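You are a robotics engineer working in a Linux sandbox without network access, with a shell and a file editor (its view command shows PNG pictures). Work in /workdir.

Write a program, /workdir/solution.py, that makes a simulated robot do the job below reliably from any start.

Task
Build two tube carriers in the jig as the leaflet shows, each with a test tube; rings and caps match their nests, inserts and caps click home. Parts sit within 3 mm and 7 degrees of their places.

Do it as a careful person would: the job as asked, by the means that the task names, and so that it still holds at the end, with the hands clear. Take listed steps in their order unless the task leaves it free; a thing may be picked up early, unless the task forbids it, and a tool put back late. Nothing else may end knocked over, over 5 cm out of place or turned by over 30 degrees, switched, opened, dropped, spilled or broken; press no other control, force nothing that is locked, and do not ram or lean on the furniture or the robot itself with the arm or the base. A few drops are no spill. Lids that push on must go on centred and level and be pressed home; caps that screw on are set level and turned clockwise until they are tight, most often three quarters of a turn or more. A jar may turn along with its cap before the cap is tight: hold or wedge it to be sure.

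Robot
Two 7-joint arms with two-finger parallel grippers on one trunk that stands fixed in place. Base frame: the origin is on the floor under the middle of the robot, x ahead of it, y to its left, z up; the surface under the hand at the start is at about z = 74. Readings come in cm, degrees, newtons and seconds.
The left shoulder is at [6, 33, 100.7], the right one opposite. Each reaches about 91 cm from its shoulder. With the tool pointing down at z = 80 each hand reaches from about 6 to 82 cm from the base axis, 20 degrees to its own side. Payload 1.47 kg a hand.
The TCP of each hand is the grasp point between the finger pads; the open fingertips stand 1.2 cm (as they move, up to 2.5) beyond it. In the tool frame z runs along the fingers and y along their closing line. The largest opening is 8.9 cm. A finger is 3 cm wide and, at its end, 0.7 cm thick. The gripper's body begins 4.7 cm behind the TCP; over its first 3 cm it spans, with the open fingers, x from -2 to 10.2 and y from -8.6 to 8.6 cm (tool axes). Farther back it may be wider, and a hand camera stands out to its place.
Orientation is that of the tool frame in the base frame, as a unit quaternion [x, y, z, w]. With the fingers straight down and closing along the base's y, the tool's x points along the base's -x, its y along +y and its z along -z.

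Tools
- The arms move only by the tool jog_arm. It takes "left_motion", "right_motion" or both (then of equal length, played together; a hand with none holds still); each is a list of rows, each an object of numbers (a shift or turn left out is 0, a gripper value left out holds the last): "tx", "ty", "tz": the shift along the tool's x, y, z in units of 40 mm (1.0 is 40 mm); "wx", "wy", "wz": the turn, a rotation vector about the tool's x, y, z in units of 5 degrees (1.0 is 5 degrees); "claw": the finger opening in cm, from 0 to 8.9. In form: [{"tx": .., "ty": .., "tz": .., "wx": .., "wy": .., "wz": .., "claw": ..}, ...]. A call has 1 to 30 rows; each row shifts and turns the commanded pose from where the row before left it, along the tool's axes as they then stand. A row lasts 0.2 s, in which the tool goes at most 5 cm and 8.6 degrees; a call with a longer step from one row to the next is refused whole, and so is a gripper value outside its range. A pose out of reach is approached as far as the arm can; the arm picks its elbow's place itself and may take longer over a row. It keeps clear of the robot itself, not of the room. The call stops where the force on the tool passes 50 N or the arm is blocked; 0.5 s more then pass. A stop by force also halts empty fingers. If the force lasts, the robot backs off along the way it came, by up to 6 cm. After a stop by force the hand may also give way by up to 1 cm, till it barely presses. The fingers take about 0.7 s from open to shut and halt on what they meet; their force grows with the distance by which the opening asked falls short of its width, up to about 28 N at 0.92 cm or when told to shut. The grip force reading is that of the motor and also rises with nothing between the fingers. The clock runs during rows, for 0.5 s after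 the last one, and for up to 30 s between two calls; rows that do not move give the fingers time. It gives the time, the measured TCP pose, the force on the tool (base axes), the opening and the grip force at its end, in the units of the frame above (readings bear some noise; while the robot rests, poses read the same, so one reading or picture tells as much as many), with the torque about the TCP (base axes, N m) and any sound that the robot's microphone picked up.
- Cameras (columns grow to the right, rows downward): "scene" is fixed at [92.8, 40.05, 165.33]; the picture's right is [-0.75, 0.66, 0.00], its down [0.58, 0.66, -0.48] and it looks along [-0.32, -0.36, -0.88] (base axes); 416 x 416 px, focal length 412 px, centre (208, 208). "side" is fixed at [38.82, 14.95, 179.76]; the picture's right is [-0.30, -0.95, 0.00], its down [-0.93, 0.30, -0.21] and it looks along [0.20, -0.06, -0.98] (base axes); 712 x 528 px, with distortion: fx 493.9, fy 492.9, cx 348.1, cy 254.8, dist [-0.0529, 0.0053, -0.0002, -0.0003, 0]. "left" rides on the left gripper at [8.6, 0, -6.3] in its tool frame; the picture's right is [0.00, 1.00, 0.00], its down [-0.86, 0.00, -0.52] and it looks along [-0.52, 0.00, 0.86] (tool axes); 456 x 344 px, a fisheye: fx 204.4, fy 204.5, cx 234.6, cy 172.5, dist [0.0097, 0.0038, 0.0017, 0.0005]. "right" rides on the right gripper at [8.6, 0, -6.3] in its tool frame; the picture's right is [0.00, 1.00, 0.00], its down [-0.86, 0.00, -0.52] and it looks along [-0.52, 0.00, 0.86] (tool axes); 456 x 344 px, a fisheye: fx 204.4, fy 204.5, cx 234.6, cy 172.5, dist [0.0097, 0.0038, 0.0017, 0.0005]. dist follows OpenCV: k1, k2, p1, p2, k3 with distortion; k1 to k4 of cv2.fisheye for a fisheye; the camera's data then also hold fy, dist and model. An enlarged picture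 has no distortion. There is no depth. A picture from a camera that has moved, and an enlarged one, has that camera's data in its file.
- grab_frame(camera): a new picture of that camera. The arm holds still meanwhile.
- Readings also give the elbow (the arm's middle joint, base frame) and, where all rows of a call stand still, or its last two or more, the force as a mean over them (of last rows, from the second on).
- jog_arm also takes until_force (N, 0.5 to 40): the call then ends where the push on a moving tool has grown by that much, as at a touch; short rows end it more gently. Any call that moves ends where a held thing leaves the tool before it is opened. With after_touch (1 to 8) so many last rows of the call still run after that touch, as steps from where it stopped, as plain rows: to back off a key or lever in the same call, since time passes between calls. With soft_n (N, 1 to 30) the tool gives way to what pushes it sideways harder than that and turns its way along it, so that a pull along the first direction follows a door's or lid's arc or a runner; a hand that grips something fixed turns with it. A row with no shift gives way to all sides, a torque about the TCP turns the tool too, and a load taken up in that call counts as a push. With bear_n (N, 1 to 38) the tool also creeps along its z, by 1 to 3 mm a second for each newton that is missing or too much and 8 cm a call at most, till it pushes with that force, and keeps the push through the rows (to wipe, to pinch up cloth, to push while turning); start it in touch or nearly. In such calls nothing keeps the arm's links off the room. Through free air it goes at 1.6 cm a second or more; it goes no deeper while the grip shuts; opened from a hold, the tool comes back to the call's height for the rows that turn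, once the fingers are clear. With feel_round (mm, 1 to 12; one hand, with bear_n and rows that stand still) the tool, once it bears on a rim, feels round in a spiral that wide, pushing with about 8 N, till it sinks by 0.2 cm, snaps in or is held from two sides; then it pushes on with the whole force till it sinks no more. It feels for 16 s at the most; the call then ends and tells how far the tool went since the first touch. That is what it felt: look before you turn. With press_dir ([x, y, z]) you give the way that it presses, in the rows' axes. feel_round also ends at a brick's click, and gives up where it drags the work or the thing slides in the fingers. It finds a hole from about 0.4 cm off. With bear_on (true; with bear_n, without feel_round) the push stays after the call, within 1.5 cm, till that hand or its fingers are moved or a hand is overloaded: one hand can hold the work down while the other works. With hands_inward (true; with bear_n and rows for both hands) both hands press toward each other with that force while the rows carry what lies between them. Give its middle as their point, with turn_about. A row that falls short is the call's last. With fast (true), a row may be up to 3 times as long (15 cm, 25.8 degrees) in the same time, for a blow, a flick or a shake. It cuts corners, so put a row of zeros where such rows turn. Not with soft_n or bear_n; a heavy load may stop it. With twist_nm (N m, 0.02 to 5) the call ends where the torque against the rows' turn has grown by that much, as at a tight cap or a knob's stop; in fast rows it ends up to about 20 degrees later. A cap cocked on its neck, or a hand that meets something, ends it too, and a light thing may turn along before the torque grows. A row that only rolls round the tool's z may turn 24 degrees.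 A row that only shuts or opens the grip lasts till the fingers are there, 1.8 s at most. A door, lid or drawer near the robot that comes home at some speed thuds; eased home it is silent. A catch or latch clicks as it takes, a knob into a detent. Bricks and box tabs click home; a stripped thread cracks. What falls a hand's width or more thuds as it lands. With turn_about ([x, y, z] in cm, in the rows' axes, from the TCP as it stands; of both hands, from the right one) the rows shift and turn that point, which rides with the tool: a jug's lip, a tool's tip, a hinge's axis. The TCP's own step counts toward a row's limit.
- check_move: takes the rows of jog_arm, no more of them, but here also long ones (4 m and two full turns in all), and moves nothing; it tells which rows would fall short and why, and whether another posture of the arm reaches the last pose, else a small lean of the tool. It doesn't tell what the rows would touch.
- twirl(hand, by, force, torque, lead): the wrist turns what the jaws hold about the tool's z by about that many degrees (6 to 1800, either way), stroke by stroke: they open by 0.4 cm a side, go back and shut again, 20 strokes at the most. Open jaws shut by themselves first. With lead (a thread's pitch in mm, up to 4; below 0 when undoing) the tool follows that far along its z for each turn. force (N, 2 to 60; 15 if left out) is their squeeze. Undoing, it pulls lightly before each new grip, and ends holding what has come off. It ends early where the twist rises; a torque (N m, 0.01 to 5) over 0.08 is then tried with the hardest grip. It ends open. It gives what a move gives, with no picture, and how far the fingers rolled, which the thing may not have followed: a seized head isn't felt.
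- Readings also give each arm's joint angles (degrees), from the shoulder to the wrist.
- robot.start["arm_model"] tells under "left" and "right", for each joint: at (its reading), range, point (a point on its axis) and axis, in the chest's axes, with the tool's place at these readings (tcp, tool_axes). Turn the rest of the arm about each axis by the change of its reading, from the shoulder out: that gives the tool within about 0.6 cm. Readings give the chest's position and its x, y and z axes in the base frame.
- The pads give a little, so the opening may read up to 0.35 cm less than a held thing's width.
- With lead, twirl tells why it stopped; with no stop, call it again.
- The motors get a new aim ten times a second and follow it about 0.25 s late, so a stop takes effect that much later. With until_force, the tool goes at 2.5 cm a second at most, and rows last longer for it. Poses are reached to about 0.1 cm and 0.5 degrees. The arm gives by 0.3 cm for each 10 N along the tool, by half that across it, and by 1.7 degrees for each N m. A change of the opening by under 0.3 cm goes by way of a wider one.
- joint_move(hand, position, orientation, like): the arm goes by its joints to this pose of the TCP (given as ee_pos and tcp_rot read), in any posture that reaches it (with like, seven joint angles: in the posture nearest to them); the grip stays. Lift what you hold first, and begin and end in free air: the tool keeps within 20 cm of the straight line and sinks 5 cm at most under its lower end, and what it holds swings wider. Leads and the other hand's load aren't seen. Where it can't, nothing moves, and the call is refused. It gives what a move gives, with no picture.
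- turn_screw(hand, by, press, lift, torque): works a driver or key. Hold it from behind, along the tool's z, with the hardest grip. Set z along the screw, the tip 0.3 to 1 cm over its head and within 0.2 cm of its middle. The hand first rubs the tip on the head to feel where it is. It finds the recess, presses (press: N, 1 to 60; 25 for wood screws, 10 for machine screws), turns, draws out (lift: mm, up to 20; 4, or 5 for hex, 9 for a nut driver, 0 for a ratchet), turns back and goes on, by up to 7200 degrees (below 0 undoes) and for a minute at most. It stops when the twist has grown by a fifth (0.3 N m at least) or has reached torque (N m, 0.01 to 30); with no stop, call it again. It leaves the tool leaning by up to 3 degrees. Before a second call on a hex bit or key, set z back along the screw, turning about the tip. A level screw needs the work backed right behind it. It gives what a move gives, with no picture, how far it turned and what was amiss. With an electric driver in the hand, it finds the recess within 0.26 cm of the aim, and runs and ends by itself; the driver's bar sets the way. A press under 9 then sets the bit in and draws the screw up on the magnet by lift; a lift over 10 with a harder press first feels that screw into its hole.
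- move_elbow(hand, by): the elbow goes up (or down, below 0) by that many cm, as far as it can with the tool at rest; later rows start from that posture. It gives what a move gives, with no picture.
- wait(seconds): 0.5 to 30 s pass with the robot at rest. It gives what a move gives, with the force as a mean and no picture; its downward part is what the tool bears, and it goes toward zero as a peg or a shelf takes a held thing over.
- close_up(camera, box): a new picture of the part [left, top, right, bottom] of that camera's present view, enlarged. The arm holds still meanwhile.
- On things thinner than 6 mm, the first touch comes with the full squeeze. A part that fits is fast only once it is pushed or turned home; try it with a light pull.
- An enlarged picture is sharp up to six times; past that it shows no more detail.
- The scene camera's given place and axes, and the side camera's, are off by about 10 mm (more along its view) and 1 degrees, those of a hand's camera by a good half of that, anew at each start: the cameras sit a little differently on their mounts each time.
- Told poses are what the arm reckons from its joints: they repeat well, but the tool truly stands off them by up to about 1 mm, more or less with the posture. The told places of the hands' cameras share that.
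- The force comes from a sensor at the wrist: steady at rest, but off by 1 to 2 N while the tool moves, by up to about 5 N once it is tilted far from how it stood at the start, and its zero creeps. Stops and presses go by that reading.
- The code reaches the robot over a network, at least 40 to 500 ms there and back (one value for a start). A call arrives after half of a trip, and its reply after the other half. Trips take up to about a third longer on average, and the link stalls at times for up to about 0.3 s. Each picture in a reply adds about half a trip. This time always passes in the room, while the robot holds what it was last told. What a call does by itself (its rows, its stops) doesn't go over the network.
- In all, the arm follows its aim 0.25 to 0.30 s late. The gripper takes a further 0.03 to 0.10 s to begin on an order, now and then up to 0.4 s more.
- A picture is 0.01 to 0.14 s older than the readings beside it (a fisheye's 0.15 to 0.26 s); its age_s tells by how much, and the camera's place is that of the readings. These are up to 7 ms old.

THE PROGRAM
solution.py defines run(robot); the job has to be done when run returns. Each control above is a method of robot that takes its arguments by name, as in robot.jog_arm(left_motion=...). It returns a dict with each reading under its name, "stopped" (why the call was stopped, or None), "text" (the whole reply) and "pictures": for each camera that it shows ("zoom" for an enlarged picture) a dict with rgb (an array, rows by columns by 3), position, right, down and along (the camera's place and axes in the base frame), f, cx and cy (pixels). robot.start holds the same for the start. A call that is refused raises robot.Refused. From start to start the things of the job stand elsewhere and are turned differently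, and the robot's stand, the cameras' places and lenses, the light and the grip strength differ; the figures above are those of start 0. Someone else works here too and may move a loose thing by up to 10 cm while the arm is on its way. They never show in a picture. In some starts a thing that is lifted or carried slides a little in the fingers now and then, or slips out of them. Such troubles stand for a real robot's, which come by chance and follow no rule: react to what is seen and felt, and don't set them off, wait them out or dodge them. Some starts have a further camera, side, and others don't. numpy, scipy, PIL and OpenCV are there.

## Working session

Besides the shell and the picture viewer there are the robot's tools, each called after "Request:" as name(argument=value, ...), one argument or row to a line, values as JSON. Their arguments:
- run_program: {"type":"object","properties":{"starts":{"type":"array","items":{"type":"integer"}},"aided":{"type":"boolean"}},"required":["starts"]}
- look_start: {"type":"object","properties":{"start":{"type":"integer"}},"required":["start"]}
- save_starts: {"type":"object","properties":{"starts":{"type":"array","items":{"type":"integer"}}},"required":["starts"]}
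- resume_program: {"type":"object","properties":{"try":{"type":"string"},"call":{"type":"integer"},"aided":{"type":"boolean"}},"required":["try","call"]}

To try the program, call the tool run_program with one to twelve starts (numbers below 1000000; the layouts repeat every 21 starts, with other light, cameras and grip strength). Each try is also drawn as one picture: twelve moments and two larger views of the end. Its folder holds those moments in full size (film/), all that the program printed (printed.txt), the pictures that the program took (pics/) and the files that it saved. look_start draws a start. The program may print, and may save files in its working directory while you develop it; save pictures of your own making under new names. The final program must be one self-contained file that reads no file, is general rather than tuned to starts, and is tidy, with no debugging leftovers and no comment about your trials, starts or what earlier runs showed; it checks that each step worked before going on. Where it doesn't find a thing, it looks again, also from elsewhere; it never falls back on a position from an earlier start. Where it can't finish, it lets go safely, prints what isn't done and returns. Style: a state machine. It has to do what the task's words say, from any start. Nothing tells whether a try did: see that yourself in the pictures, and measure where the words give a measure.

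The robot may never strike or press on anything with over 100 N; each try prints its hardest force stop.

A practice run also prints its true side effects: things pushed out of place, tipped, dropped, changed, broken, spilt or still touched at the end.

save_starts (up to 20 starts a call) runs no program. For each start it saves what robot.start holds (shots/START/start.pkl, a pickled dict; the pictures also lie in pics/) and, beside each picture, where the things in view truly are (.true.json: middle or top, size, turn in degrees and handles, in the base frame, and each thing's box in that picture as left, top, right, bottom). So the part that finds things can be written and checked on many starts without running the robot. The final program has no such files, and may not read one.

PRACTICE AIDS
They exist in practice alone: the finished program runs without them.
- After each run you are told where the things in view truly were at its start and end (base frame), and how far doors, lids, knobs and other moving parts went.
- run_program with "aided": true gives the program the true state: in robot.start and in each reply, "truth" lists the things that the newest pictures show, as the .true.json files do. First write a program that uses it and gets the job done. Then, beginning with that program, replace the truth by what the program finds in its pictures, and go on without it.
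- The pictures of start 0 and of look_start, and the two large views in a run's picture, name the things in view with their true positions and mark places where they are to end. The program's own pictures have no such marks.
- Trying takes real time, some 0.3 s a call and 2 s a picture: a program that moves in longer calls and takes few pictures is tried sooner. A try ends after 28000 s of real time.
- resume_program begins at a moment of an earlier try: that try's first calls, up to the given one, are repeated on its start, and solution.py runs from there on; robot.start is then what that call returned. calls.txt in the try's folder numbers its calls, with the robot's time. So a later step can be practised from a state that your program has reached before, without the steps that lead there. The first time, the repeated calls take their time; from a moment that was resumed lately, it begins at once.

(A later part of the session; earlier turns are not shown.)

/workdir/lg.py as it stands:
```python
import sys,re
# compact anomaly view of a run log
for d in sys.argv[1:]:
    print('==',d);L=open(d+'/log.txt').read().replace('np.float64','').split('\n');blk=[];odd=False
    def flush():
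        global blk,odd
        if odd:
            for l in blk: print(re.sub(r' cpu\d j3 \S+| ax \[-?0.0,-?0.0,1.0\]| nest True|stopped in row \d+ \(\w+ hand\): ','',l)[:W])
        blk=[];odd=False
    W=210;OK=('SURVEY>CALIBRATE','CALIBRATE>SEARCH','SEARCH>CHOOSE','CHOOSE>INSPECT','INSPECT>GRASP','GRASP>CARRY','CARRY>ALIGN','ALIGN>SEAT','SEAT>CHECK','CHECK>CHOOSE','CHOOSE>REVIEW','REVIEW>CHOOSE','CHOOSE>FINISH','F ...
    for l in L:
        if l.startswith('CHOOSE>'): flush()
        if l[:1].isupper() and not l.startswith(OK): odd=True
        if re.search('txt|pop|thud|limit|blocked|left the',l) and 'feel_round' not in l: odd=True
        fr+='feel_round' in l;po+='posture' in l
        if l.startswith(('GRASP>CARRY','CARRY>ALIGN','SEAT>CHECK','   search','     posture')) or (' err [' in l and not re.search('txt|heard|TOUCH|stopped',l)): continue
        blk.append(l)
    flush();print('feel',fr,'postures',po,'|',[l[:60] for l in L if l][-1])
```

Request:
run_program(
  starts=[14,16,48,15,10,57],
  aided=true,
)

```text
start 14: the program ran to its end; ended at 721 s after 283 calls; force stops 0; side effects: none; picture: runs/018_start14/film.png
truly, at the start (base frame, cm): carrier jig middle [66.3, -10.4, 75.0], turned 96.0 degrees; carrier foot middle [60.6, 31.0, 74.9], turned -178.0 degrees; ballast ring middle [42.2, -8.5, 74.4], turned 16.0 degrees; carrier body middle [73.6, 26.1, 75.8], turned 16.0 degrees; marker ring middle [77.5, -43.0, 74.5], turned -138.0 degrees; empty test tube middle [41.3, 0.9, 77.8], turned 141.0 degrees; carrier foot middle [50.8, 15.5, 74.9], turned 140.0 degrees; ballast ring middle [57.7, -16.5, 74.4], turned 140.0 degrees; carrier body middle [80.2, 36.4, 75.8], turned -4.0 degrees; marker ring middle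 [46.1, 3.1, 74.5], turned -13.0 degrees; empty test tube middle [63.4, -33.5, 78.2], turned -90.0 degrees; carrier insert middle [69.6, -37.8, 76.2], turned 138.0 degrees; test tube cap middle [72.9, -33.6, 74.8], turned 164.0 degrees; carrier insert middle [56.6, -36.6, 76.2], turned -81.0 degrees; test tube cap middle [64.8, -38.5, 75.2], turned 179.0 degrees; carrier parts tray middle [62.5, 14.5, 74.5], turned -90.0 degrees
truly, at the end (base frame, cm): carrier jig middle [66.3, -10.4, 75.0], turned 96.0 degrees; carrier foot middle [65.7, -6.4, 76.5], turned 155.0 degrees; ballast ring middle [65.8, -6.4, 77.0], turned 7.0 degrees; carrier body middle [65.7, -6.3, 78.4], turned -50.0 degrees; marker ring middle [77.5, -43.0, 74.5], turned -138.0 degrees; empty test tube middle [41.3, 0.9, 77.8], turned 141.0 degrees; carrier foot middle [66.6, -14.4, 76.5], turned 149.0 degrees; ballast ring middle [66.6, -14.4, 77.0], turned 90.0 degrees; carrier body middle [52.1, -10.0, 75.8], turned 161.0 degrees; marker ring middle [46.1, 3.1, 74.5], turned -13.0 degrees; empty test tube middle [63.4, -33.5, 78.2], turned -90.0 degrees; carrier insert middle [69.6, -37.8, 76.2], turned 138.0 degrees; test tube cap middle [72.9, -33.6, 74.8], turned 164.0 degrees; carrier insert middle [56.6, -36.6, 76.2], turned -81.0 degrees; test tube cap middle [64.8, -38.5, 75.2], turned 179.0 degrees; ring and tube tray middle [62.5, -30.5, 75.4], turned -90.0 degrees
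Stopped, since a body could not be put in. Not done: body in the yellow nest, marker ring in the yellow nest, marker ring in the blue nest, insert in the yellow nest, insert in the blue nest, tube in the yellow nest, tube in the blue nest, cap in the yellow nest, cap in the blue nest.

start 16: the program ran to its end; ended at 624 s after 170 calls; force stops 0; side effects: none; picture: runs/018_start16/film.png
truly, at the start (base frame, cm): carrier jig middle [54.7, -3.4, 75.0], turned 57.0 degrees; carrier foot middle [59.8, 46.5, 74.9], turned 110.0 degrees; ballast ring middle [66.6, -2.2, 74.4], turned 121.0 degrees; carrier body middle [37.7, 22.5, 75.8], turned 73.0 degrees; marker ring middle [42.4, -18.8, 74.5], turned -163.0 degrees; empty test tube middle [42.0, 4.7, 77.8], turned -149.0 degrees; carrier foot middle [45.2, 33.5, 74.9], turned 82.0 degrees; ballast ring middle [49.6, 27.3, 74.8], turned 80.0 degrees; carrier body middle [75.9, 39.0, 75.8], turned 59.0 degrees; marker ring middle [48.4, -39.9, 74.5], turned 177.0 degrees; empty test tube middle [43.9, -32.4, 77.8], turned 117.0 degrees; carrier insert middle [54.7, -40.8, 75.8], turned -143.0 degrees; test tube cap middle [62.8, -30.5, 75.2], turned -60.0 degrees; carrier insert middle [75.5, -30.1, 75.8], turned -46.0 degrees; test tube cap middle [50.4, -20.5, 75.2], turned -126.0 degrees; carrier parts tray middle [57.5, 19.5, 74.5], turned -90.0 degrees
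truly, at the end (base frame, cm): carrier jig middle [54.7, -3.4, 75.0], turned 57.0 degrees; carrier foot middle [56.7, 0.1, 76.5], turned 64.0 degrees; ballast ring middle [69.2, -4.1, 75.3], turned 38.0 degrees; carrier body middle [37.7, 22.5, 75.8], turned 73.0 degrees; marker ring middle [42.4, -18.8, 74.5], turned -163.0 degrees; empty test tube middle [42.0, 4.7, 77.8], turned -149.0 degrees; carrier foot middle [52.4, -6.6, 76.5], turned 50.0 degrees; ballast ring middle [52.5, -6.6, 77.0], turned 37.0 degrees; carrier body middle [75.9, 39.0, 75.8], turned 59.0 degrees; marker ring middle [48.4, -39.9, 74.5], turned 177.0 degrees; empty test tube middle [43.9, -32.4, 77.8], turned 117.0 degrees; carrier insert middle [54.7, -40.8, 75.8], turned -143.0 degrees; test tube cap middle [62.8, -30.5, 75.2], turned -60.0 degrees; carrier insert middle [75.5, -30.1, 75.8], turned -46.0 degrees; test tube cap middle [50.4, -20.5, 75.2], turned -126.0 degrees; ring and tube tray middle [57.5, -25.5, 75.4], turned -90.0 degrees
Stopped, since a ballast ring could not be put in. Not done: ballast ring in the blue nest, body in the yellow nest, body in the blue nest, marker ring in the yellow nest, marker ring in the blue nest, insert in the yellow nest, insert in the blue nest, tube in the yellow nest, tube in the blue nest, cap in the yellow nest, cap in the blue nest.

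start 48: the program ran to its end; ended at 1057 s after 386 calls; force stops 0; side effects: none; picture: runs/018_start48/film.png
truly, at the start (base frame, cm): carrier jig middle [59.4, -2.5, 75.0], turned -101.0 degrees; carrier foot middle [50.7, 20.1, 75.3], turned -105.0 degrees; ballast ring middle [68.2, -3.4, 74.4], turned 12.0 degrees; carrier body middle [44.9, 49.1, 75.8], turned -1.0 degrees; marker ring middle [48.7, 1.6, 74.5], turned 105.0 degrees; empty test tube middle [62.8, -20.6, 78.2], turned -83.0 degrees; carrier foot middle [52.5, 33.7, 74.9], turned -37.0 degrees; ballast ring middle [52.5, 26.4, 74.8], turned 135.0 degrees; carrier body middle [76.4, 31.1, 75.8], turned -167.0 degrees; marker ring middle [36.5, -23.0, 74.5], turned 147.0 degrees; empty test tube middle [71.7, -32.8, 77.8], turned -3.0 degrees; carrier insert middle [59.8, -31.0, 76.2], turned -61.0 degrees; test tube cap middle [50.3, -10.9, 74.8], turned -29.0 degrees; carrier insert middle [52.3, -17.9, 76.2], turned 60.0 degrees; test tube cap middle [49.2, -33.6, 75.2], turned -164.0 degrees; carrier parts tray middle [57.5, 19.5, 74.5], turned -90.0 degrees
truly, at the end (base frame, cm): carrier jig middle [59.3, -2.5, 75.0], turned -100.0 degrees; carrier foot middle [58.8, -6.4, 76.5], turned -78.0 degrees; ballast ring middle [58.8, -6.4, 77.0], turned 26.0 degrees; carrier body middle [58.9, -6.4, 78.4], turned -60.0 degrees; marker ring middle [60.3, 1.4, 77.1], turned 98.0 degrees; empty test tube middle [60.4, 1.5, 81.5], turned -64.0 degrees; carrier foot middle [60.3, 1.4, 76.5], turned -68.0 degrees; ballast ring middle [60.3, 1.5, 77.0], turned -166.0 degrees; carrier body middle [60.2, 1.4, 78.4], turned 164.0 degrees; marker ring middle [58.8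, -6.4, 77.1], turned 156.0 degrees; empty test tube middle [58.8, -6.4, 81.5], turned -42.0 degrees; carrier insert middle [60.3, 1.4, 79.2], turned -2.0 degrees; test tube cap middle [60.4, 1.5, 85.0], turned -53.0 degrees; carrier insert middle [58.8, -6.4, 79.2], turned 25.0 degrees; test tube cap middle [58.8, -6.4, 85.0], turned -167.0 degrees; ring and tube tray middle [57.5, -25.5, 75.4], turned -90.0 degrees
Both carriers are built.

start 15: the program ran to its end; ended at 957 s after 384 calls; force stops 0; side effects: none; picture: runs/018_start15/film.png
truly, at the start (base frame, cm): carrier jig middle [52.3, -6.1, 75.0], turned -177.0 degrees; carrier foot middle [54.7, 33.6, 74.9], turned 52.0 degrees; ballast ring middle [34.2, 7.3, 74.4], turned 22.0 degrees; carrier body middle [50.6, 12.7, 76.2], turned -113.0 degrees; marker ring middle [41.7, -40.1, 74.5], turned -151.0 degrees; empty test tube middle [48.9, -18.1, 78.2], turned 41.0 degrees; carrier foot middle [59.1, 26.1, 75.3], turned 104.0 degrees; ballast ring middle [46.5, 27.3, 74.4], turned 161.0 degrees; carrier body middle [55.5, 19.2, 76.2], turned -26.0 degrees; marker ring middle [57.4, -39.4, 74.5], turned -66.0 degrees; empty test tube middle [57.4, -29.6, 78.2], turned 76.0 degrees; carrier insert middle [41.0, -22.5, 75.8], turned -178.0 degrees; test tube cap middle [63.2, -12.2, 74.8], turned 0.0 degrees; carrier insert middle [54.7, -18.7, 76.2], turned 145.0 degrees; test tube cap middle [68.4, -20.5, 74.8], turned 62.0 degrees; carrier parts tray middle [57.5, 19.5, 74.5], turned -90.0 degrees
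truly, at the end (base frame, cm): carrier jig middle [52.3, -6.1, 75.0], turned -177.0 degrees; carrier foot middle [56.3, -6.0, 76.5], turned 13.0 degrees; ballast ring middle [56.3, -6.0, 77.0], turned -6.0 degrees; carrier body middle [48.3, -6.6, 78.4], turned -128.0 degrees; marker ring middle [56.3, -6.0, 77.1], turned -112.0 degrees; empty test tube middle [48.3, -6.5, 81.5], turned 50.0 degrees; carrier foot middle [48.3, -6.5, 76.5], turned 59.0 degrees; ballast ring middle [48.3, -6.6, 77.0], turned 114.0 degrees; carrier body middle [56.3, -6.0, 78.4], turned -50.0 degrees; marker ring middle [48.3, -6.6, 77.1], turned 55.0 degrees; empty test tube middle [56.3, -5.9, 81.5], turned 98.0 degrees; carrier insert middle [56.3, -6.0, 79.2], turned -166.0 degrees; test tube cap middle [56.3, -5.9, 85.0], turned -81.0 degrees; carrier insert middle [48.3, -6.5, 79.2], turned -42.0 degrees; test tube cap middle [48.3, -6.5, 85.0], turned -158.0 degrees; ring and tube tray middle [57.5, -25.5, 75.4], turned -90.0 degrees
Both carriers are built.

start 10: the program ran to its end; ended at 2649 s after 831 calls; force stops 0; side effects: none; picture: runs/018_start10/film.png
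truly, at the start (base frame, cm): carrier jig middle [62.5, -8.0, 75.0], turned -90.0 degrees; carrier foot middle [63.8, 33.8, 74.9], turned 76.0 degrees; ballast ring middle [49.2, 15.6, 74.4], turned 22.0 degrees; carrier body middle [68.6, 21.7, 76.2], turned 119.0 degrees; marker ring middle [68.2, -44.0, 74.5], turned 65.0 degrees; empty test tube middle [71.8, -12.5, 77.8], turned -174.0 degrees; carrier foot middle [46.2, -1.6, 74.9], turned -62.0 degrees; ballast ring middle [54.7, -6.3, 74.4], turned 110.0 degrees; carrier body middle [83.6, 21.1, 75.8], turned 55.0 degrees; marker ring middle [46.0, -29.3, 74.5], turned 55.0 degrees; empty test tube middle [40.6, -24.4, 77.8], turned -157.0 degrees; carrier insert middle [72.7, -28.1, 76.2], turned -117.0 degrees; test tube cap middle [53.1, -0.4, 74.8], turned 16.0 degrees; carrier insert middle [70.0, -18.8, 75.8], turned -93.0 degrees; test tube cap middle [53.5, -13.2, 74.8], turned -119.0 degrees; carrier parts tray middle [62.5, 14.5, 74.5], turned -90.0 degrees
truly, at the end (base frame, cm): carrier jig middle [62.5, -8.0, 75.0], turned -90.0 degrees; carrier foot middle [62.7, -11.9, 76.5], turned 88.0 degrees; ballast ring middle [62.7, -3.9, 77.0], turned -63.0 degrees; carrier body middle [62.7, -3.9, 78.4], turned 87.0 degrees; marker ring middle [62.7, -3.8, 77.1], turned -178.0 degrees; empty test tube middle [65.2, -14.7, 76.2], turned 170.0 degrees; carrier foot middle [62.7, -3.9, 76.5], turned -55.0 degrees; ballast ring middle [62.6, -11.9, 77.0], turned 123.0 degrees; carrier body middle [62.6, -11.9, 78.4], turned 32.0 degrees; marker ring middle [62.6, -11.9, 77.1], turned 78.0 degrees; empty test tube middle [62.7, -3.9, 81.5], turned -152.0 degrees; carrier insert middle [62.7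, -11.9, 79.2], turned 144.0 degrees; test tube cap middle [53.1, -0.4, 74.8], turned 16.0 degrees; carrier insert middle [62.7, -3.9, 79.2], turned -98.0 degrees; test tube cap middle [53.5, -13.2, 74.8], turned -119.0 degrees; ring and tube tray middle [64.5, -30.5, 75.4], turned -90.0 degrees
Stopped, since a tube could not be put in. Not done: tube in the blue nest, cap in the yellow nest, cap in the blue nest.

start 57: the program ran to its end; ended at 650 s after 209 calls; force stops 0; side effects: none; picture: runs/018_start57/film.png
truly, at the start (base frame, cm): carrier jig middle [52.3, -6.1, 75.0], turned -177.0 degrees; carrier foot middle [54.7, 33.6, 74.9], turned 52.0 degrees; ballast ring middle [34.2, 7.3, 74.4], turned 22.0 degrees; carrier body middle [50.6, 12.7, 76.2], turned -113.0 degrees; marker ring middle [41.7, -40.1, 74.5], turned -151.0 degrees; empty test tube middle [48.9, -18.1, 78.2], turned 41.0 degrees; carrier foot middle [59.1, 26.1, 75.3], turned 104.0 degrees; ballast ring middle [46.5, 27.3, 74.4], turned 161.0 degrees; carrier body middle [55.5, 19.2, 76.2], turned -26.0 degrees; marker ring middle [57.4, -39.4, 74.5], turned -66.0 degrees; empty test tube middle [57.4, -29.6, 78.2], turned 76.0 degrees; carrier insert middle [41.0, -22.5, 75.8], turned -178.0 degrees; test tube cap middle [63.2, -12.2, 74.8], turned 0.0 degrees; carrier insert middle [54.7, -18.7, 76.2], turned 145.0 degrees; test tube cap middle [68.4, -20.5, 74.8], turned 62.0 degrees; ring and tube tray middle [57.5, -25.5, 75.4], turned -90.0 degrees
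truly, at the end (base frame, cm): carrier jig middle [52.2, -6.0, 75.0], turned -177.0 degrees; carrier foot middle [48.2, -6.4, 76.5], turned 8.0 degrees; ballast ring middle [36.3, 3.6, 75.3], turned 60.0 degrees; carrier body middle [38.0, 8.0, 75.8], turned -127.0 degrees; marker ring middle [41.7, -40.1, 74.5], turned -151.0 degrees; empty test tube middle [48.9, -18.1, 78.2], turned 41.0 degrees; carrier foot middle [56.2, -6.1, 76.5], turned 64.0 degrees; ballast ring middle [56.2, -6.1, 77.0], turned 124.0 degrees; carrier body middle [38.0, 19.9, 75.8], turned -42.0 degrees; marker ring middle [57.4, -39.4, 74.5], turned -66.0 degrees; empty test tube middle [57.4, -29.6, 78.2], turned 76.0 degrees; carrier insert middle [41.0, -22.5, 75.8], turned -178.0 degrees; test tube cap middle [63.2, -12.2, 74.8], turned 0.0 degrees; carrier insert middle [54.7, -18.7, 76.2], turned 145.0 degrees; test tube cap middle [68.4, -20.5, 74.8], turned 62.0 degrees; ring and tube tray middle [57.5, -25.5, 75.4], turned -90.0 degrees
Stopped, since a ballast ring could not be put in. Not done: ballast ring in the blue nest, body in the yellow nest, body in the blue nest, marker ring in the yellow nest, marker ring in the blue nest, insert in the yellow nest, insert in the blue nest, tube in the yellow nest, tube in the blue nest, cap in the yellow nest, cap in the blue nest.
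```

```bash
cd /workdir; python3 lg.py runs/018_start14 | cut -c1-190 | head -70
```

```text
== runs/018_start14
CHOOSE>INSPECT t234 white body blue left w3.2 cost 0.8 at [80.4,36.6,74.0] tw 0 tilt -8 op 1.5 put tw -0 tilt -8 
INSPECT>GRASP t247 o014 q0.73 v1.0 d[0.17,0.03,0.01] a0.0 
   flip body q0.46 ratio 0.60 [None, None] TRUE [80.2,36.4,75.8] tilt 0 yaw -4.0
  STRESS ('body', 10) tumble
     {} rel [0.9,-10.77,7.05] F [-0.4,0.1,-0.5] w 3.84  {'truth': [{'name': 'carrier jig', 'centre': [66.3, -10.4, 75.0], 'size': [16.0, 8.0, 2.1], 'yaw': 96.0, 'tilt': 0, 'foot_top_z': [74.
     {} rel [0.93,-10.76,8.57] F [-0.2,0.1,-0.4] w 3.84  {'truth': [{'name': 'carrier jig', 'centre': [66.3, -10.4, 75.0], 'size': [16.0, 8.0, 2.1], 'yaw': 96.0, 'tilt': 0, 'foot_top_z': [74
     {} rel [0.91,-10.72,8.55] F [-0.2,0.5,-0.3] w 0.0  {'truth': [{'name': 'carrier jig', 'centre': [66.3, -10.4, 75.0], 'size': [16.0, 8.0, 2.1], 'yaw': 96.0, 'tilt': 0, 'foot_top_z': [74.
     {} rel [0.91,-10.72,8.55] F [-0.4,0.3,-0.3] w 4.14  {'truth': [{'name': 'carrier jig', 'centre': [66.3, -10.4, 75.0], 'size': [16.0, 8.0, 2.1], 'yaw': 96.0, 'tilt': 0, 'foot_top_z': [74
CARRY>LOOK_ROUND t264  
LOOK_ROUND>SEARCH t269  
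SEARCH>CHOOSE t269 missing {} holders 2 
CHOOSE>INSPECT t269 white body blue left w3.2 cost 0.8 at [74.9,3.3,74.0] tw 0 tilt -8 op 1.5 put tw -0 tilt -8 
   anyhow body q0.68 [74.8,3.3,75.8] [-0.0,-0.0,-1.0] hol None
  IDENT o015 body at [74.9,3.3,75.8] -> ('[74.8,3.3,75.8]', '[-0.0,-0.0,-1.0]') TRUE [74.8,3.2,75.8] tilt 180 yaw -148.0
INSPECT>CHOOSE t283 cpu16 j3 -20 o016 q0.37 v1.0 d[0.13,0.12,0.05] a0.0 
CHOOSE>INSPECT t331 white body yellow left w3.3 cost 30.8 at [74.8,3.3,77.6] ax [-0.0,-0.0,-1.0] tw 0 tilt -8 op 1.5 put tw 0 tilt -8 nest False 
INSPECT>GRASP t336 o020 q0.73 v1.0 d[0.02,0.01,0.02] a0.1 
   flip body q0.35 ratio 0.49 [None, None] TRUE [74.8,3.2,75.8] tilt 180 yaw -148.0
CARRY>SET_DOWN t346  
     {'until_force': 3} err [-22.69,-11.24,0.08] F [0.1,-0.1,0.0] w 3.23 TOUCH12 {'truth': [{'name': 'carrier jig', 'centre': [66.3, -10.4, 75.0], 'size': [16.0, 8.0, 2.1], 'yaw': 96.0, 'til
SET_DOWN>CHOOSE t351  
CHOOSE>INSPECT t351 white body None right w3.3 cost 30.0 at [52.0,-8.0,77.6] ax [0.0,0.0,-1.0] tw 0 tilt 0 op 1.5 put tw -0 tilt 0 nest False 
INSPECT>GRASP t364 o021 q0.84 v1.0 d[-0.07,0.03,0.04] a0.4 
   flip body q0.39 ratio 0.49 [None, None] 
CARRY>SET_DOWN t372  
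     {'until_force': 3} err [-9.94,-4.02,0.08] F [0.4,-0.1,0.6] w 3.15 TOUCH10 {'truth': [{'name': 'carrier jig', 'centre': [66.3, -10.4, 75.0], 'size': [16.0, 8.0, 2.1], 'yaw': 96.0, 'tilt'
SET_DOWN>CHOOSE t378  
CHOOSE>INSPECT t378 white body None left w3.3 cost 30.0 at [42.0,-12.1,77.6] ax [-0.0,0.0,-1.0] tw -0 tilt 0 op 1.5 put tw 0 tilt 0 nest False 
INSPECT>GRASP t390 o022 q0.68 v1.0 d[0.05,0.01,0.01] a0.3 
   flip body q0.30 ratio 0.46 [None, None] TRUE [42.0,-12.1,75.8] tilt 180 yaw -165.0
CARRY>SET_DOWN t399  
     {'until_force': 3} err [-3.94,-10.01,-0.06] F [-0.1,-0.1,0.3] w 3.23 TOUCH11 {'truth': [{'name': 'carrier jig', 'centre': [66.3, -10.4, 75.0], 'size': [16.0, 8.0, 2.1], 'yaw': 96.0, 'ti
SET_DOWN>CHOOSE t404  
CHOOSE>INSPECT t404 white body None left w3.3 cost 30.0 at [38.0,-22.0,77.6] ax [-0.0,0.0,-1.0] tw 10 tilt 0 op 1.5 put tw 0 tilt 0 nest False 
INSPECT>GRASP t408 o023 q0.79 v1.0 d[-0.06,-0.04,0.01] a0.5 
   flip body q0.38 ratio 0.50 [None, None] TRUE [38.1,-22.1,75.8] tilt 180 yaw -173.0
CARRY>SET_DOWN t416  
     {'until_force': 3} err [3.89,10.03,-0.02] F [0.3,-0.5,-0.2] w 3.27 TOUCH11 {'truth': [{'name': 'carrier jig', 'centre': [66.3, -10.4, 75.0], 'size': [16.0, 8.0, 2.1], 'yaw': 96.0, 'tilt
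SET_DOWN>CHOOSE t421  
CHOOSE>INSPECT t421 white body None left w3.3 cost 30.0 at [42.0,-12.0,77.6] ax [-0.0,0.0,-1.0] tw 0 tilt 0 op 1.5 put tw -0 tilt 0 nest False 
INSPECT>GRASP t426 o024 q0.71 v1.0 d[-0.05,-0.05,0.01] a0.3 
   flip body q0.39 ratio 0.56 [None, None] TRUE [42.0,-12.0,75.8] tilt 180 yaw -174.0
CARRY>SET_DOWN t434  
     {'until_force': 3} err [-4.05,-10.04,0.04] F [0.1,-0.4,-0.3] w 3.27 TOUCH11 {'truth': [{'name': 'carrier jig', 'centre': [66.3, -10.4, 75.0], 'size': [16.0, 8.0, 2.1], 'yaw': 96.0, 'til
SET_DOWN>CHOOSE t440  
CHOOSE>INSPECT t440 white body None left w3.3 cost 30.0 at [38.0,-22.0,77.6] ax [-0.0,0.0,-1.0] tw -10 tilt 0 op 1.5 put tw 0 tilt 0 nest False 
INSPECT>GRASP t443 o025 q0.82 v1.0 d[0.02,-0.02,0.02] a0.3 
   flip body q0.44 ratio 0.56 [None, None] TRUE [38.0,-22.0,75.8] tilt 180 yaw 177.0
CARRY>SET_DOWN t451  
     {'until_force': 3} err [4.16,9.95,0.02] F [0.0,-0.4,-0.3] w 3.23 TOUCH11 {'truth': [{'name': 'carrier jig', 'centre': [66.3, -10.4, 75.0], 'size': [16.0, 8.0, 2.1], 'yaw': 96.0, 'tilt':
SET_DOWN>CHOOSE t456  
CHOOSE>INSPECT t456 white body None right w3.3 cost 30.0 at [42.1,-12.0,77.6] ax [-0.0,0.0,-1.0] tw -0 tilt 0 op 1.5 put tw 0 tilt 0 nest False 
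INSPECT>GRASP t467 o026 q0.83 v1.0 d[-0.02,0.02,0.03] a0.4 
   flip body q0.41 ratio 0.52 [None, None] 
CARRY>SET_DOWN t476  
     {'until_force': 3} err [9.93,4.03,-0.06] F [0.0,-0.4,0.5] w 3.15 TOUCH11 {'truth': [{'name': 'carrier jig', 'centre': [66.3, -10.4, 75.0], 'size': [16.0, 8.0, 2.1], 'yaw': 96.0, 'tilt':
SET_DOWN>CHOOSE t481  
CHOOSE>INSPECT t481 white body None right w3.3 cost 30.0 at [52.1,-8.0,77.6] ax [-0.0,-0.0,-1.0] tw -0 tilt 0 op 1.5 put tw 0 tilt 0 nest False 
INSPECT>GRASP t485 o027 q0.85 v1.0 d[0.01,0.01,0.03] a0.4 
   flip body q0.40 ratio 0.49 [None, None] TRUE [52.0,-8.0,75.8] tilt 180 yaw -167.0
CARRY>SET_DOWN t493  
     {'until_force': 3} err [-10.06,-3.96,0.02] F [-0.1,-0.3,0.2] w 3.15 TOUCH10 {'truth': [{'name': 'carrier jig', 'centre': [66.3, -10.4, 75.0], 'size': [16.0, 8.0, 2.1], 'yaw': 96.0, 'til
SET_DOWN>CHOOSE t498  
CHOOSE>INSPECT t498 white body None left w3.3 cost 30.0 at [42.0,-12.0,77.6] ax [-0.0,0.0,-1.0] tw 10 tilt 0 op 1.5 put tw -0 tilt 0 nest False 
INSPECT>GRASP t510 o028 q0.80 v1.0 d[0.09,-0.02,0.01] a0.4 
   flip body q0.36 ratio 0.47 [None, None] TRUE [42.0,-12.0,75.8] tilt 180 yaw -165.0
CARRY>SET_DOWN t518  
     {'until_force': 3} err [10.04,3.86,0.02] F [0.1,-0.3,0.2] w 3.27 TOUCH10 {'truth': [{'name': 'carrier jig', 'centre': [66.3, -10.4, 75.0], 'size': [16.0, 8.0, 2.1], 'yaw': 96.0, 'tilt':
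SET_DOWN>CHOOSE t523  
```

```bash
cd /workdir; python3 lg.py runs/018_start16 | cut -c1-190 | head -45; python3 lg.py runs/018_start57 | cut -c1-190 | head -60
```

```text
== runs/018_start16
CHOOSE>INSPECT t188 cpu16 j3 20 steel ballast ring blue right w2.5 cost 2.1 at [66.5,-2.4,74.0] tw 30 tilt 0 op 1.5 put tw 0 tilt -0 
INSPECT>GRASP t214 o008 q0.67 v1.0 d[-0.06,-0.12,0.03] a0.0 
  STRESS ('ballast ring', 12) tumble
     {} rel [-1.04,0.97,6.86] F [-0.0,0.3,-0.1] w 3.16  {'truth': [{'name': 'carrier jig', 'centre': [54.7, -3.4, 75.0], 'size': [16.0, 8.0, 2.1], 'yaw': 57.0, 'tilt': 0, 'foot_top_z': [74.0
     {} rel [-1.06,1.01,8.35] F [-0.1,-0.3,-0.2] w 3.16  {'truth': [{'name': 'carrier jig', 'centre': [54.7, -3.4, 75.0], 'size': [16.0, 8.0, 2.1], 'yaw': 57.0, 'tilt': 0, 'foot_top_z': [74.
     {} rel [-1.07,1.0,8.35] F [-0.1,-0.1,-0.3] w 0.0  {'truth': [{'name': 'carrier jig', 'centre': [54.7, -3.4, 75.0], 'size': [16.0, 8.0, 2.1], 'yaw': 57.0, 'tilt': 0, 'foot_top_z': [74.0,
     {} rel [-1.07,1.0,8.35] F [0.1,-0.1,-0.3] w 3.47  {'truth': [{'name': 'carrier jig', 'centre': [54.7, -3.4, 75.0], 'size': [16.0, 8.0, 2.1], 'yaw': 57.0, 'tilt': 0, 'foot_top_z': [74.0,
CARRY>CHECK t228  
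CHECK>LOOK_ROUND t228 o009 q0.22 v0.7 d[0.59,0.25,-0.18] a0.1 
LOOK_ROUND>SEARCH t234  
   anyhow ballast ring q0.59 [53.8,0.4,77.8] [-0.78,0.51,0.36] hol None
  IDENT o010 ballast ring at [56.6,0.1,76.7] -> ('[53.8,0.4,77.8]', '[-0.78,0.51,0.36]') TRUE [69.2,-4.1,75.3] tilt 90 yaw 38.0
SEARCH>CHOOSE t267 cpu38 j3 26 missing {} holders 2 
CHOOSE>INSPECT t281 steel ballast ring yellow left w2.5 cost 15.2 at [54.1,0.2,77.6] ax [-0.8,0.5,0.4] tw 1 tilt -8 op 1.5 put tw 0 tilt -3 nest False 
   anyhow ballast ring q0.50 [53.4,-0.2,77.0] [-0.73,0.47,0.49] hol None
  IDENT o012 ballast ring at [53.8,0.4,77.8] -> ('[53.4,-0.2,77.0]', '[-0.73,0.47,0.49]') TRUE [69.2,-4.1,75.3] tilt 90 yaw 38.0
INSPECT>CHOOSE t291 o013 q0.43 v1.0 d[-0.71,-1.11,0.02] a2.1 
CHOOSE>INSPECT t291 steel ballast ring yellow left w2.5 cost 28.9 at [53.7,-0.4,76.8] ax [-0.7,0.5,0.5] tw 2 tilt 0 op 1.5 put tw 0 tilt 0 nest False 
   anyhow ballast ring q0.62 [55.7,0.3,79.2] [-0.71,0.45,0.54] hol None
  IDENT o014 ballast ring at [53.4,-0.2,77.0] -> ('[55.7,0.3,79.2]', '[-0.71,0.45,0.54]') TRUE [69.2,-4.1,75.3] tilt 90 yaw 38.0
INSPECT>CHOOSE t301 o015 q0.42 v1.0 d[-0.15,0.84,-0.02] a2.8 
CHOOSE>INSPECT t301 steel ballast ring yellow left w2.5 cost 12.4 at [56.0,0.1,79.0] ax [-0.7,0.5,0.5] tw 1 tilt 0 op 1.5 put tw 0 tilt -7 nest False 
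   anyhow ballast ring q0.50 [55.5,0.7,78.2] [-0.67,0.44,0.6] hol None
  IDENT o016 ballast ring at [55.7,0.3,79.2] -> ('[55.5,0.7,78.2]', '[-0.67,0.44,0.6]') TRUE [69.2,-4.1,75.3] tilt 90 yaw 38.0
INSPECT>CHOOSE t310 o017 q0.48 v1.0 d[-0.29,-0.4,-0.09] a3.9 
CHOOSE>INSPECT t310 steel ballast ring yellow left w2.5 cost 14.2 at [55.8,0.6,78.0] ax [-0.7,0.4,0.6] tw -0 tilt 0 op 1.5 put tw 0 tilt -10 nest False 
   anyhow ballast ring q0.48 [55.0,1.0,77.3] [-0.65,0.43,0.63] hol None
  IDENT o018 ballast ring at [55.5,0.7,78.2] -> ('[55.0,1.0,77.3]', '[-0.65,0.43,0.63]') TRUE [69.2,-4.1,75.3] tilt 90 yaw 38.0
INSPECT>CHOOSE t320 o019 q0.48 v1.0 d[-0.03,-0.0,-0.22] a2.1 
CHOOSE>INSPECT t320 steel ballast ring yellow left w2.5 cost 18.6 at [55.2,0.8,77.0] ax [-0.6,0.4,0.6] tw -0 tilt -24 op 1.5 put tw 0 tilt -37 nest False 
   anyhow ballast ring q0.48 [53.3,-0.1,77.0] [-0.8,0.47,0.37] hol None
  IDENT o020 ballast ring at [55.0,1.0,77.3] -> None TRUE [69.2,-4.1,75.3] tilt 90 yaw 38.0
INSPECT>LOOK_ROUND t329 o021 q0.34 v1.0 d[0.56,-0.01,0.05] a1.1 
LOOK_ROUND>SEARCH t338  
   anyhow ballast ring q0.65 [50.9,15.4,77.8] [-0.89,0.0,0.47] hol None
  IDENT o022 ballast ring at [49.5,15.7,74.8] -> ('[50.9,15.4,77.8]', '[-0.89,0.0,0.47]') TRUE [49.6,27.3,74.8] tilt 0 yaw 80.0
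SEARCH>CHOOSE t345 cpu10 j3 16 missing {} holders 2 
CHOOSE>INSPECT t345 cpu14 j3 16 steel ballast ring yellow left w2.5 cost 12.0 at [51.3,15.4,77.6] ax [-0.9,0.0,0.5] tw 21 tilt 0 op 1.5 put tw 0 tilt -2 nest False 
   anyhow ballast ring q0.70 [50.1,18.5,75.6] [-0.81,-0.03,0.58] hol None
  IDENT o023 ballast ring at [50.9,15.4,77.8] -> ('[50.1,18.5,75.6]', '[-0.81,-0.03,0.58]') TRUE [49.6,27.3,74.8] tilt 0 yaw 80.0
INSPECT>CHOOSE t367 o024 q0.48 v1.0 d[-0.37,-0.67,-0.27] a1.7 
CHOOSE>INSPECT t367 cpu12 j3 13 steel ballast ring yellow left w2.5 cost 13.9 at [50.4,18.5,75.4] ax [-0.8,-0.0,0.6] tw 20 tilt 0 op 1.5 put tw 0 tilt -9 nest False 
   anyhow ballast ring q0.63 [50.2,20.0,75.6] [-0.8,0.0,0.59] hol None
  IDENT o025 ballast ring at [50.1,18.5,75.6] -> ('[50.2,20.0,75.6]', '[-0.8,0.0,0.59]') TRUE [49.6,27.3,74.8] tilt 0 yaw 80.0
== runs/018_start57
CHOOSE>INSPECT t223 steel ballast ring yellow right w2.5 cost 0.9 at [34.3,7.3,74.0] tw 0 tilt 0 op 1.5 put tw -0 tilt 0 
INSPECT>GRASP t240 o011 q0.71 v1.0 d[0.01,-0.03,0.02] a0.0 
  STRESS ('ballast ring', 12) carry
     {} rel [4.52,-14.99,2.38] F [-0.2,-0.1,-0.2] w 3.19  {'truth': [{'name': 'carrier jig', 'centre': [52.2, -6.0, 75.0], 'size': [16.0, 8.0, 2.1], 'yaw': -177.0, 'tilt': 0, 'foot_top_z': [
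     {} rel [4.52,-14.97,3.87] F [0.1,-0.1,0.0] w 3.19  {'truth': [{'name': 'carrier jig', 'centre': [52.2, -6.0, 75.0], 'size': [16.0, 8.0, 2.1], 'yaw': -177.0, 'tilt': 0, 'foot_top_z': [74
     {} rel [4.52,-14.97,3.87] F [0.0,-0.1,-0.1] w 0.0  {'truth': [{'name': 'carrier jig', 'centre': [52.2, -6.0, 75.0], 'size': [16.0, 8.0, 2.1], 'yaw': -177.0, 'tilt': 0, 'foot_top_z': [74
     {} rel [4.52,-14.97,3.86] F [0.1,-0.1,0.0] w 3.48  {'truth': [{'name': 'carrier jig', 'centre': [52.2, -6.0, 75.0], 'size': [16.0, 8.0, 2.1], 'yaw': -177.0, 'tilt': 0, 'foot_top_z': [74
CARRY>LOOK_ROUND t252  
LOOK_ROUND>SEARCH t256  
   anyhow ballast ring q0.61 [50.6,17.0,77.2] [-0.89,-0.0,0.46] hol None
  IDENT o012 ballast ring at [49.2,15.7,74.8] -> ('[50.6,17.0,77.2]', '[-0.89,-0.0,0.46]') TRUE [46.5,27.3,74.4] tilt 0 yaw 161.0
SEARCH>CHOOSE t269 cpu12 j3 -2 missing {} holders 2 
CHOOSE>INSPECT t300 white body None left w3.2 cost 8.0 at [55.6,19.2,74.4] tw 10 tilt 0 op 1.5 put tw -0 tilt 0 nest False 
INSPECT>GRASP t308 o016 q0.74 v1.0 d[0.11,-0.03,0.06] a0.0 
   flip body q0.58 ratio 0.76 [None, None] TRUE [55.5,19.2,76.2] tilt 0 yaw -26.0
CARRY>SET_DOWN t317  
     {'until_force': 3} err [-17.47,0.66,-0.38] F [-0.3,-0.2,0.2] w 3.25 TOUCH10 {'truth': [{'name': 'carrier jig', 'centre': [52.2, -6.0, 75.0], 'size': [16.0, 8.0, 2.1], 'yaw': -177.0, 'ti
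SET_DOWN>CHOOSE t322  
CHOOSE>INSPECT t322 white body None right w3.2 cost 8.3 at [50.7,12.7,74.4] tw 20 tilt 0 op 1.5 put tw -0 tilt 0 nest False 
INSPECT>GRASP t332 o017 q0.70 v1.0 d[0.02,-0.09,0.01] a0.0 
   flip body q0.41 ratio 0.57 [None, None] TRUE [50.6,12.7,76.2] tilt 0 yaw -113.0
CARRY>SET_DOWN t340  
     {'until_force': 3} err [-12.58,-4.71,-0.16] F [-0.5,0.4,0.7] w 3.29 TOUCH9 {'truth': [{'name': 'carrier jig', 'centre': [52.2, -6.0, 75.0], 'size': [16.0, 8.0, 2.1], 'yaw': -177.0, 'til
SET_DOWN>CHOOSE t345  
CHOOSE>INSPECT t345 steel ballast ring blue left w2.5 cost 12.2 at [51.0,17.0,77.0] ax [-0.9,-0.0,0.5] tw 20 tilt 0 op 1.5 put tw 0 tilt -1 nest False 
   anyhow ballast ring q0.66 [50.1,16.1,75.6] [-0.84,-0.0,0.54] hol None
  IDENT o018 ballast ring at [50.6,17.0,77.2] -> ('[50.1,16.1,75.6]', '[-0.84,-0.0,0.54]') TRUE [36.3,3.6,75.3] tilt 90 yaw 60.0
INSPECT>CHOOSE t353 o019 q0.46 v1.0 d[-0.42,0.61,0.0] a1.4 
CHOOSE>INSPECT t353 steel ballast ring blue left w2.5 cost 13.3 at [50.5,16.1,75.4] ax [-0.8,-0.0,0.5] tw 21 tilt 0 op 1.5 put tw 0 tilt -7 nest False 
   anyhow ballast ring q0.64 [50.2,16.0,75.6] [-0.77,0.0,0.64] hol None
  IDENT o020 ballast ring at [50.1,16.1,75.6] -> ('[50.2,16.0,75.6]', '[-0.77,0.0,0.64]') TRUE [36.3,3.6,75.3] tilt 90 yaw 60.0
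INSPECT>GRASP t360 o021 q0.49 v1.0 d[-0.08,0.06,-0.05] a5.5 
GRASP>CHOOSE t374  
CHOOSE>INSPECT t374 steel ballast ring blue right w2.5 cost 14.6 at [50.5,16.0,75.3] ax [-0.8,0.0,0.6] tw 132 tilt 0 op 1.5 put tw 0 tilt 14 nest False 
   anyhow ballast ring q0.73 [48.5,15.8,75.7] [0.9,-0.01,0.44] hol None
  IDENT o022 ballast ring at [50.2,16.0,75.6] -> ('[48.5,15.8,75.7]', '[0.9,-0.01,0.44]') TRUE [36.3,3.6,75.3] tilt 90 yaw 60.0
INSPECT>CHOOSE t389 o023 q0.24 v1.0 d[-1.26,-0.39,0.01] a1.5 
CHOOSE>INSPECT t389 steel ballast ring blue right w2.5 cost 28.6 at [48.2,15.8,75.5] ax [0.9,-0.0,0.4] tw 131 tilt -8 op 1.5 put tw 0 tilt -8 nest False 
   anyhow ballast ring q0.76 [48.2,15.8,76.1] [0.89,-0.0,0.46] hol None
  IDENT o024 ballast ring at [48.5,15.8,75.7] -> ('[48.2,15.8,76.1]', '[0.89,-0.0,0.46]') TRUE [36.3,3.6,75.3] tilt 90 yaw 60.0
INSPECT>GRASP t397 o025 q0.61 v1.0 d[-0.07,-0.01,-0.01] a1.2 
GRASP>CHOOSE t409  
CHOOSE>INSPECT t409 steel ballast ring blue left w2.5 cost 17.3 at [47.9,15.8,76.0] ax [0.9,-0.0,0.5] tw 22 tilt -16 op 1.5 put tw 0 tilt -15 nest False 
   anyhow ballast ring q0.72 [50.0,16.0,76.3] [-0.96,0.0,0.27] hol None
  IDENT o026 ballast ring at [48.2,15.8,76.1] -> ('[50.0,16.0,76.3]', '[-0.96,0.0,0.27]') TRUE [36.3,3.6,75.3] tilt 90 yaw 60.0
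INSPECT>CHOOSE t422 o027 q0.28 v1.0 d[-1.14,-1.01,-0.12] a4.0 
CHOOSE>INSPECT t422 steel ballast ring blue left w2.5 cost 16.2 at [50.3,16.0,76.2] ax [-1.0,0.0,0.3] tw 21 tilt 24 op 1.5 put tw 0 tilt -18 nest False 
   anyhow ballast ring q0.62 [50.4,16.1,75.5] [-0.68,-0.0,0.73] hol None
  IDENT o028 ballast ring at [50.0,16.0,76.3] -> ('[50.4,16.1,75.5]', '[-0.68,-0.0,0.73]') TRUE [36.3,3.6,75.3] tilt 90 yaw 60.0
INSPECT>CHOOSE t431 o029 q0.36 v1.0 d[-1.5,0.02,-0.08] a1.9 
CHOOSE>INSPECT t431 steel ballast ring blue right w2.5 cost 5.9 at [50.6,16.1,75.2] ax [-0.7,-0.0,0.7] tw -41 tilt -60 op 1.5 put tw -0 tilt -17 
   anyhow ballast ring q0.68 [49.1,16.1,78.5] [1.0,-0.0,0.03] hol None
  IDENT o030 ballast ring at [50.4,16.1,75.5] -> ('[49.1,16.1,78.5]', '[1.0,-0.0,0.03]') TRUE [36.3,3.6,75.3] tilt 90 yaw 60.0
INSPECT>CHOOSE t450 o031 q0.28 v1.0 d[0.89,-0.72,0.01] a2.0 
CHOOSE>INSPECT t450 steel ballast ring blue left w2.5 cost 14.3 at [48.7,16.1,78.5] ax [1.0,-0.0,0.0] tw 21 tilt 8 op 1.5 put tw 0 tilt -17 nest False 
   anyhow ballast ring q0.76 [50.4,16.1,76.2] [-0.83,-0.0,0.56] hol None
  IDENT o032 ballast ring at [49.1,16.1,78.5] -> ('[50.4,16.1,76.2]', '[-0.83,-0.0,0.56]') TRUE [36.3,3.6,75.3] tilt 90 yaw 60.0
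INSPECT>CHOOSE t464 o033 q0.16 v1.0 d[-0.49,0.98,0.01] a1.5 
CHOOSE>INSPECT t464 steel ballast ring blue left w2.5 cost 14.5 at [50.7,16.1,76.0] ax [-0.8,-0.0,0.6] tw 21 tilt 0 op 1.5 put tw 0 tilt -8 nest False 
```

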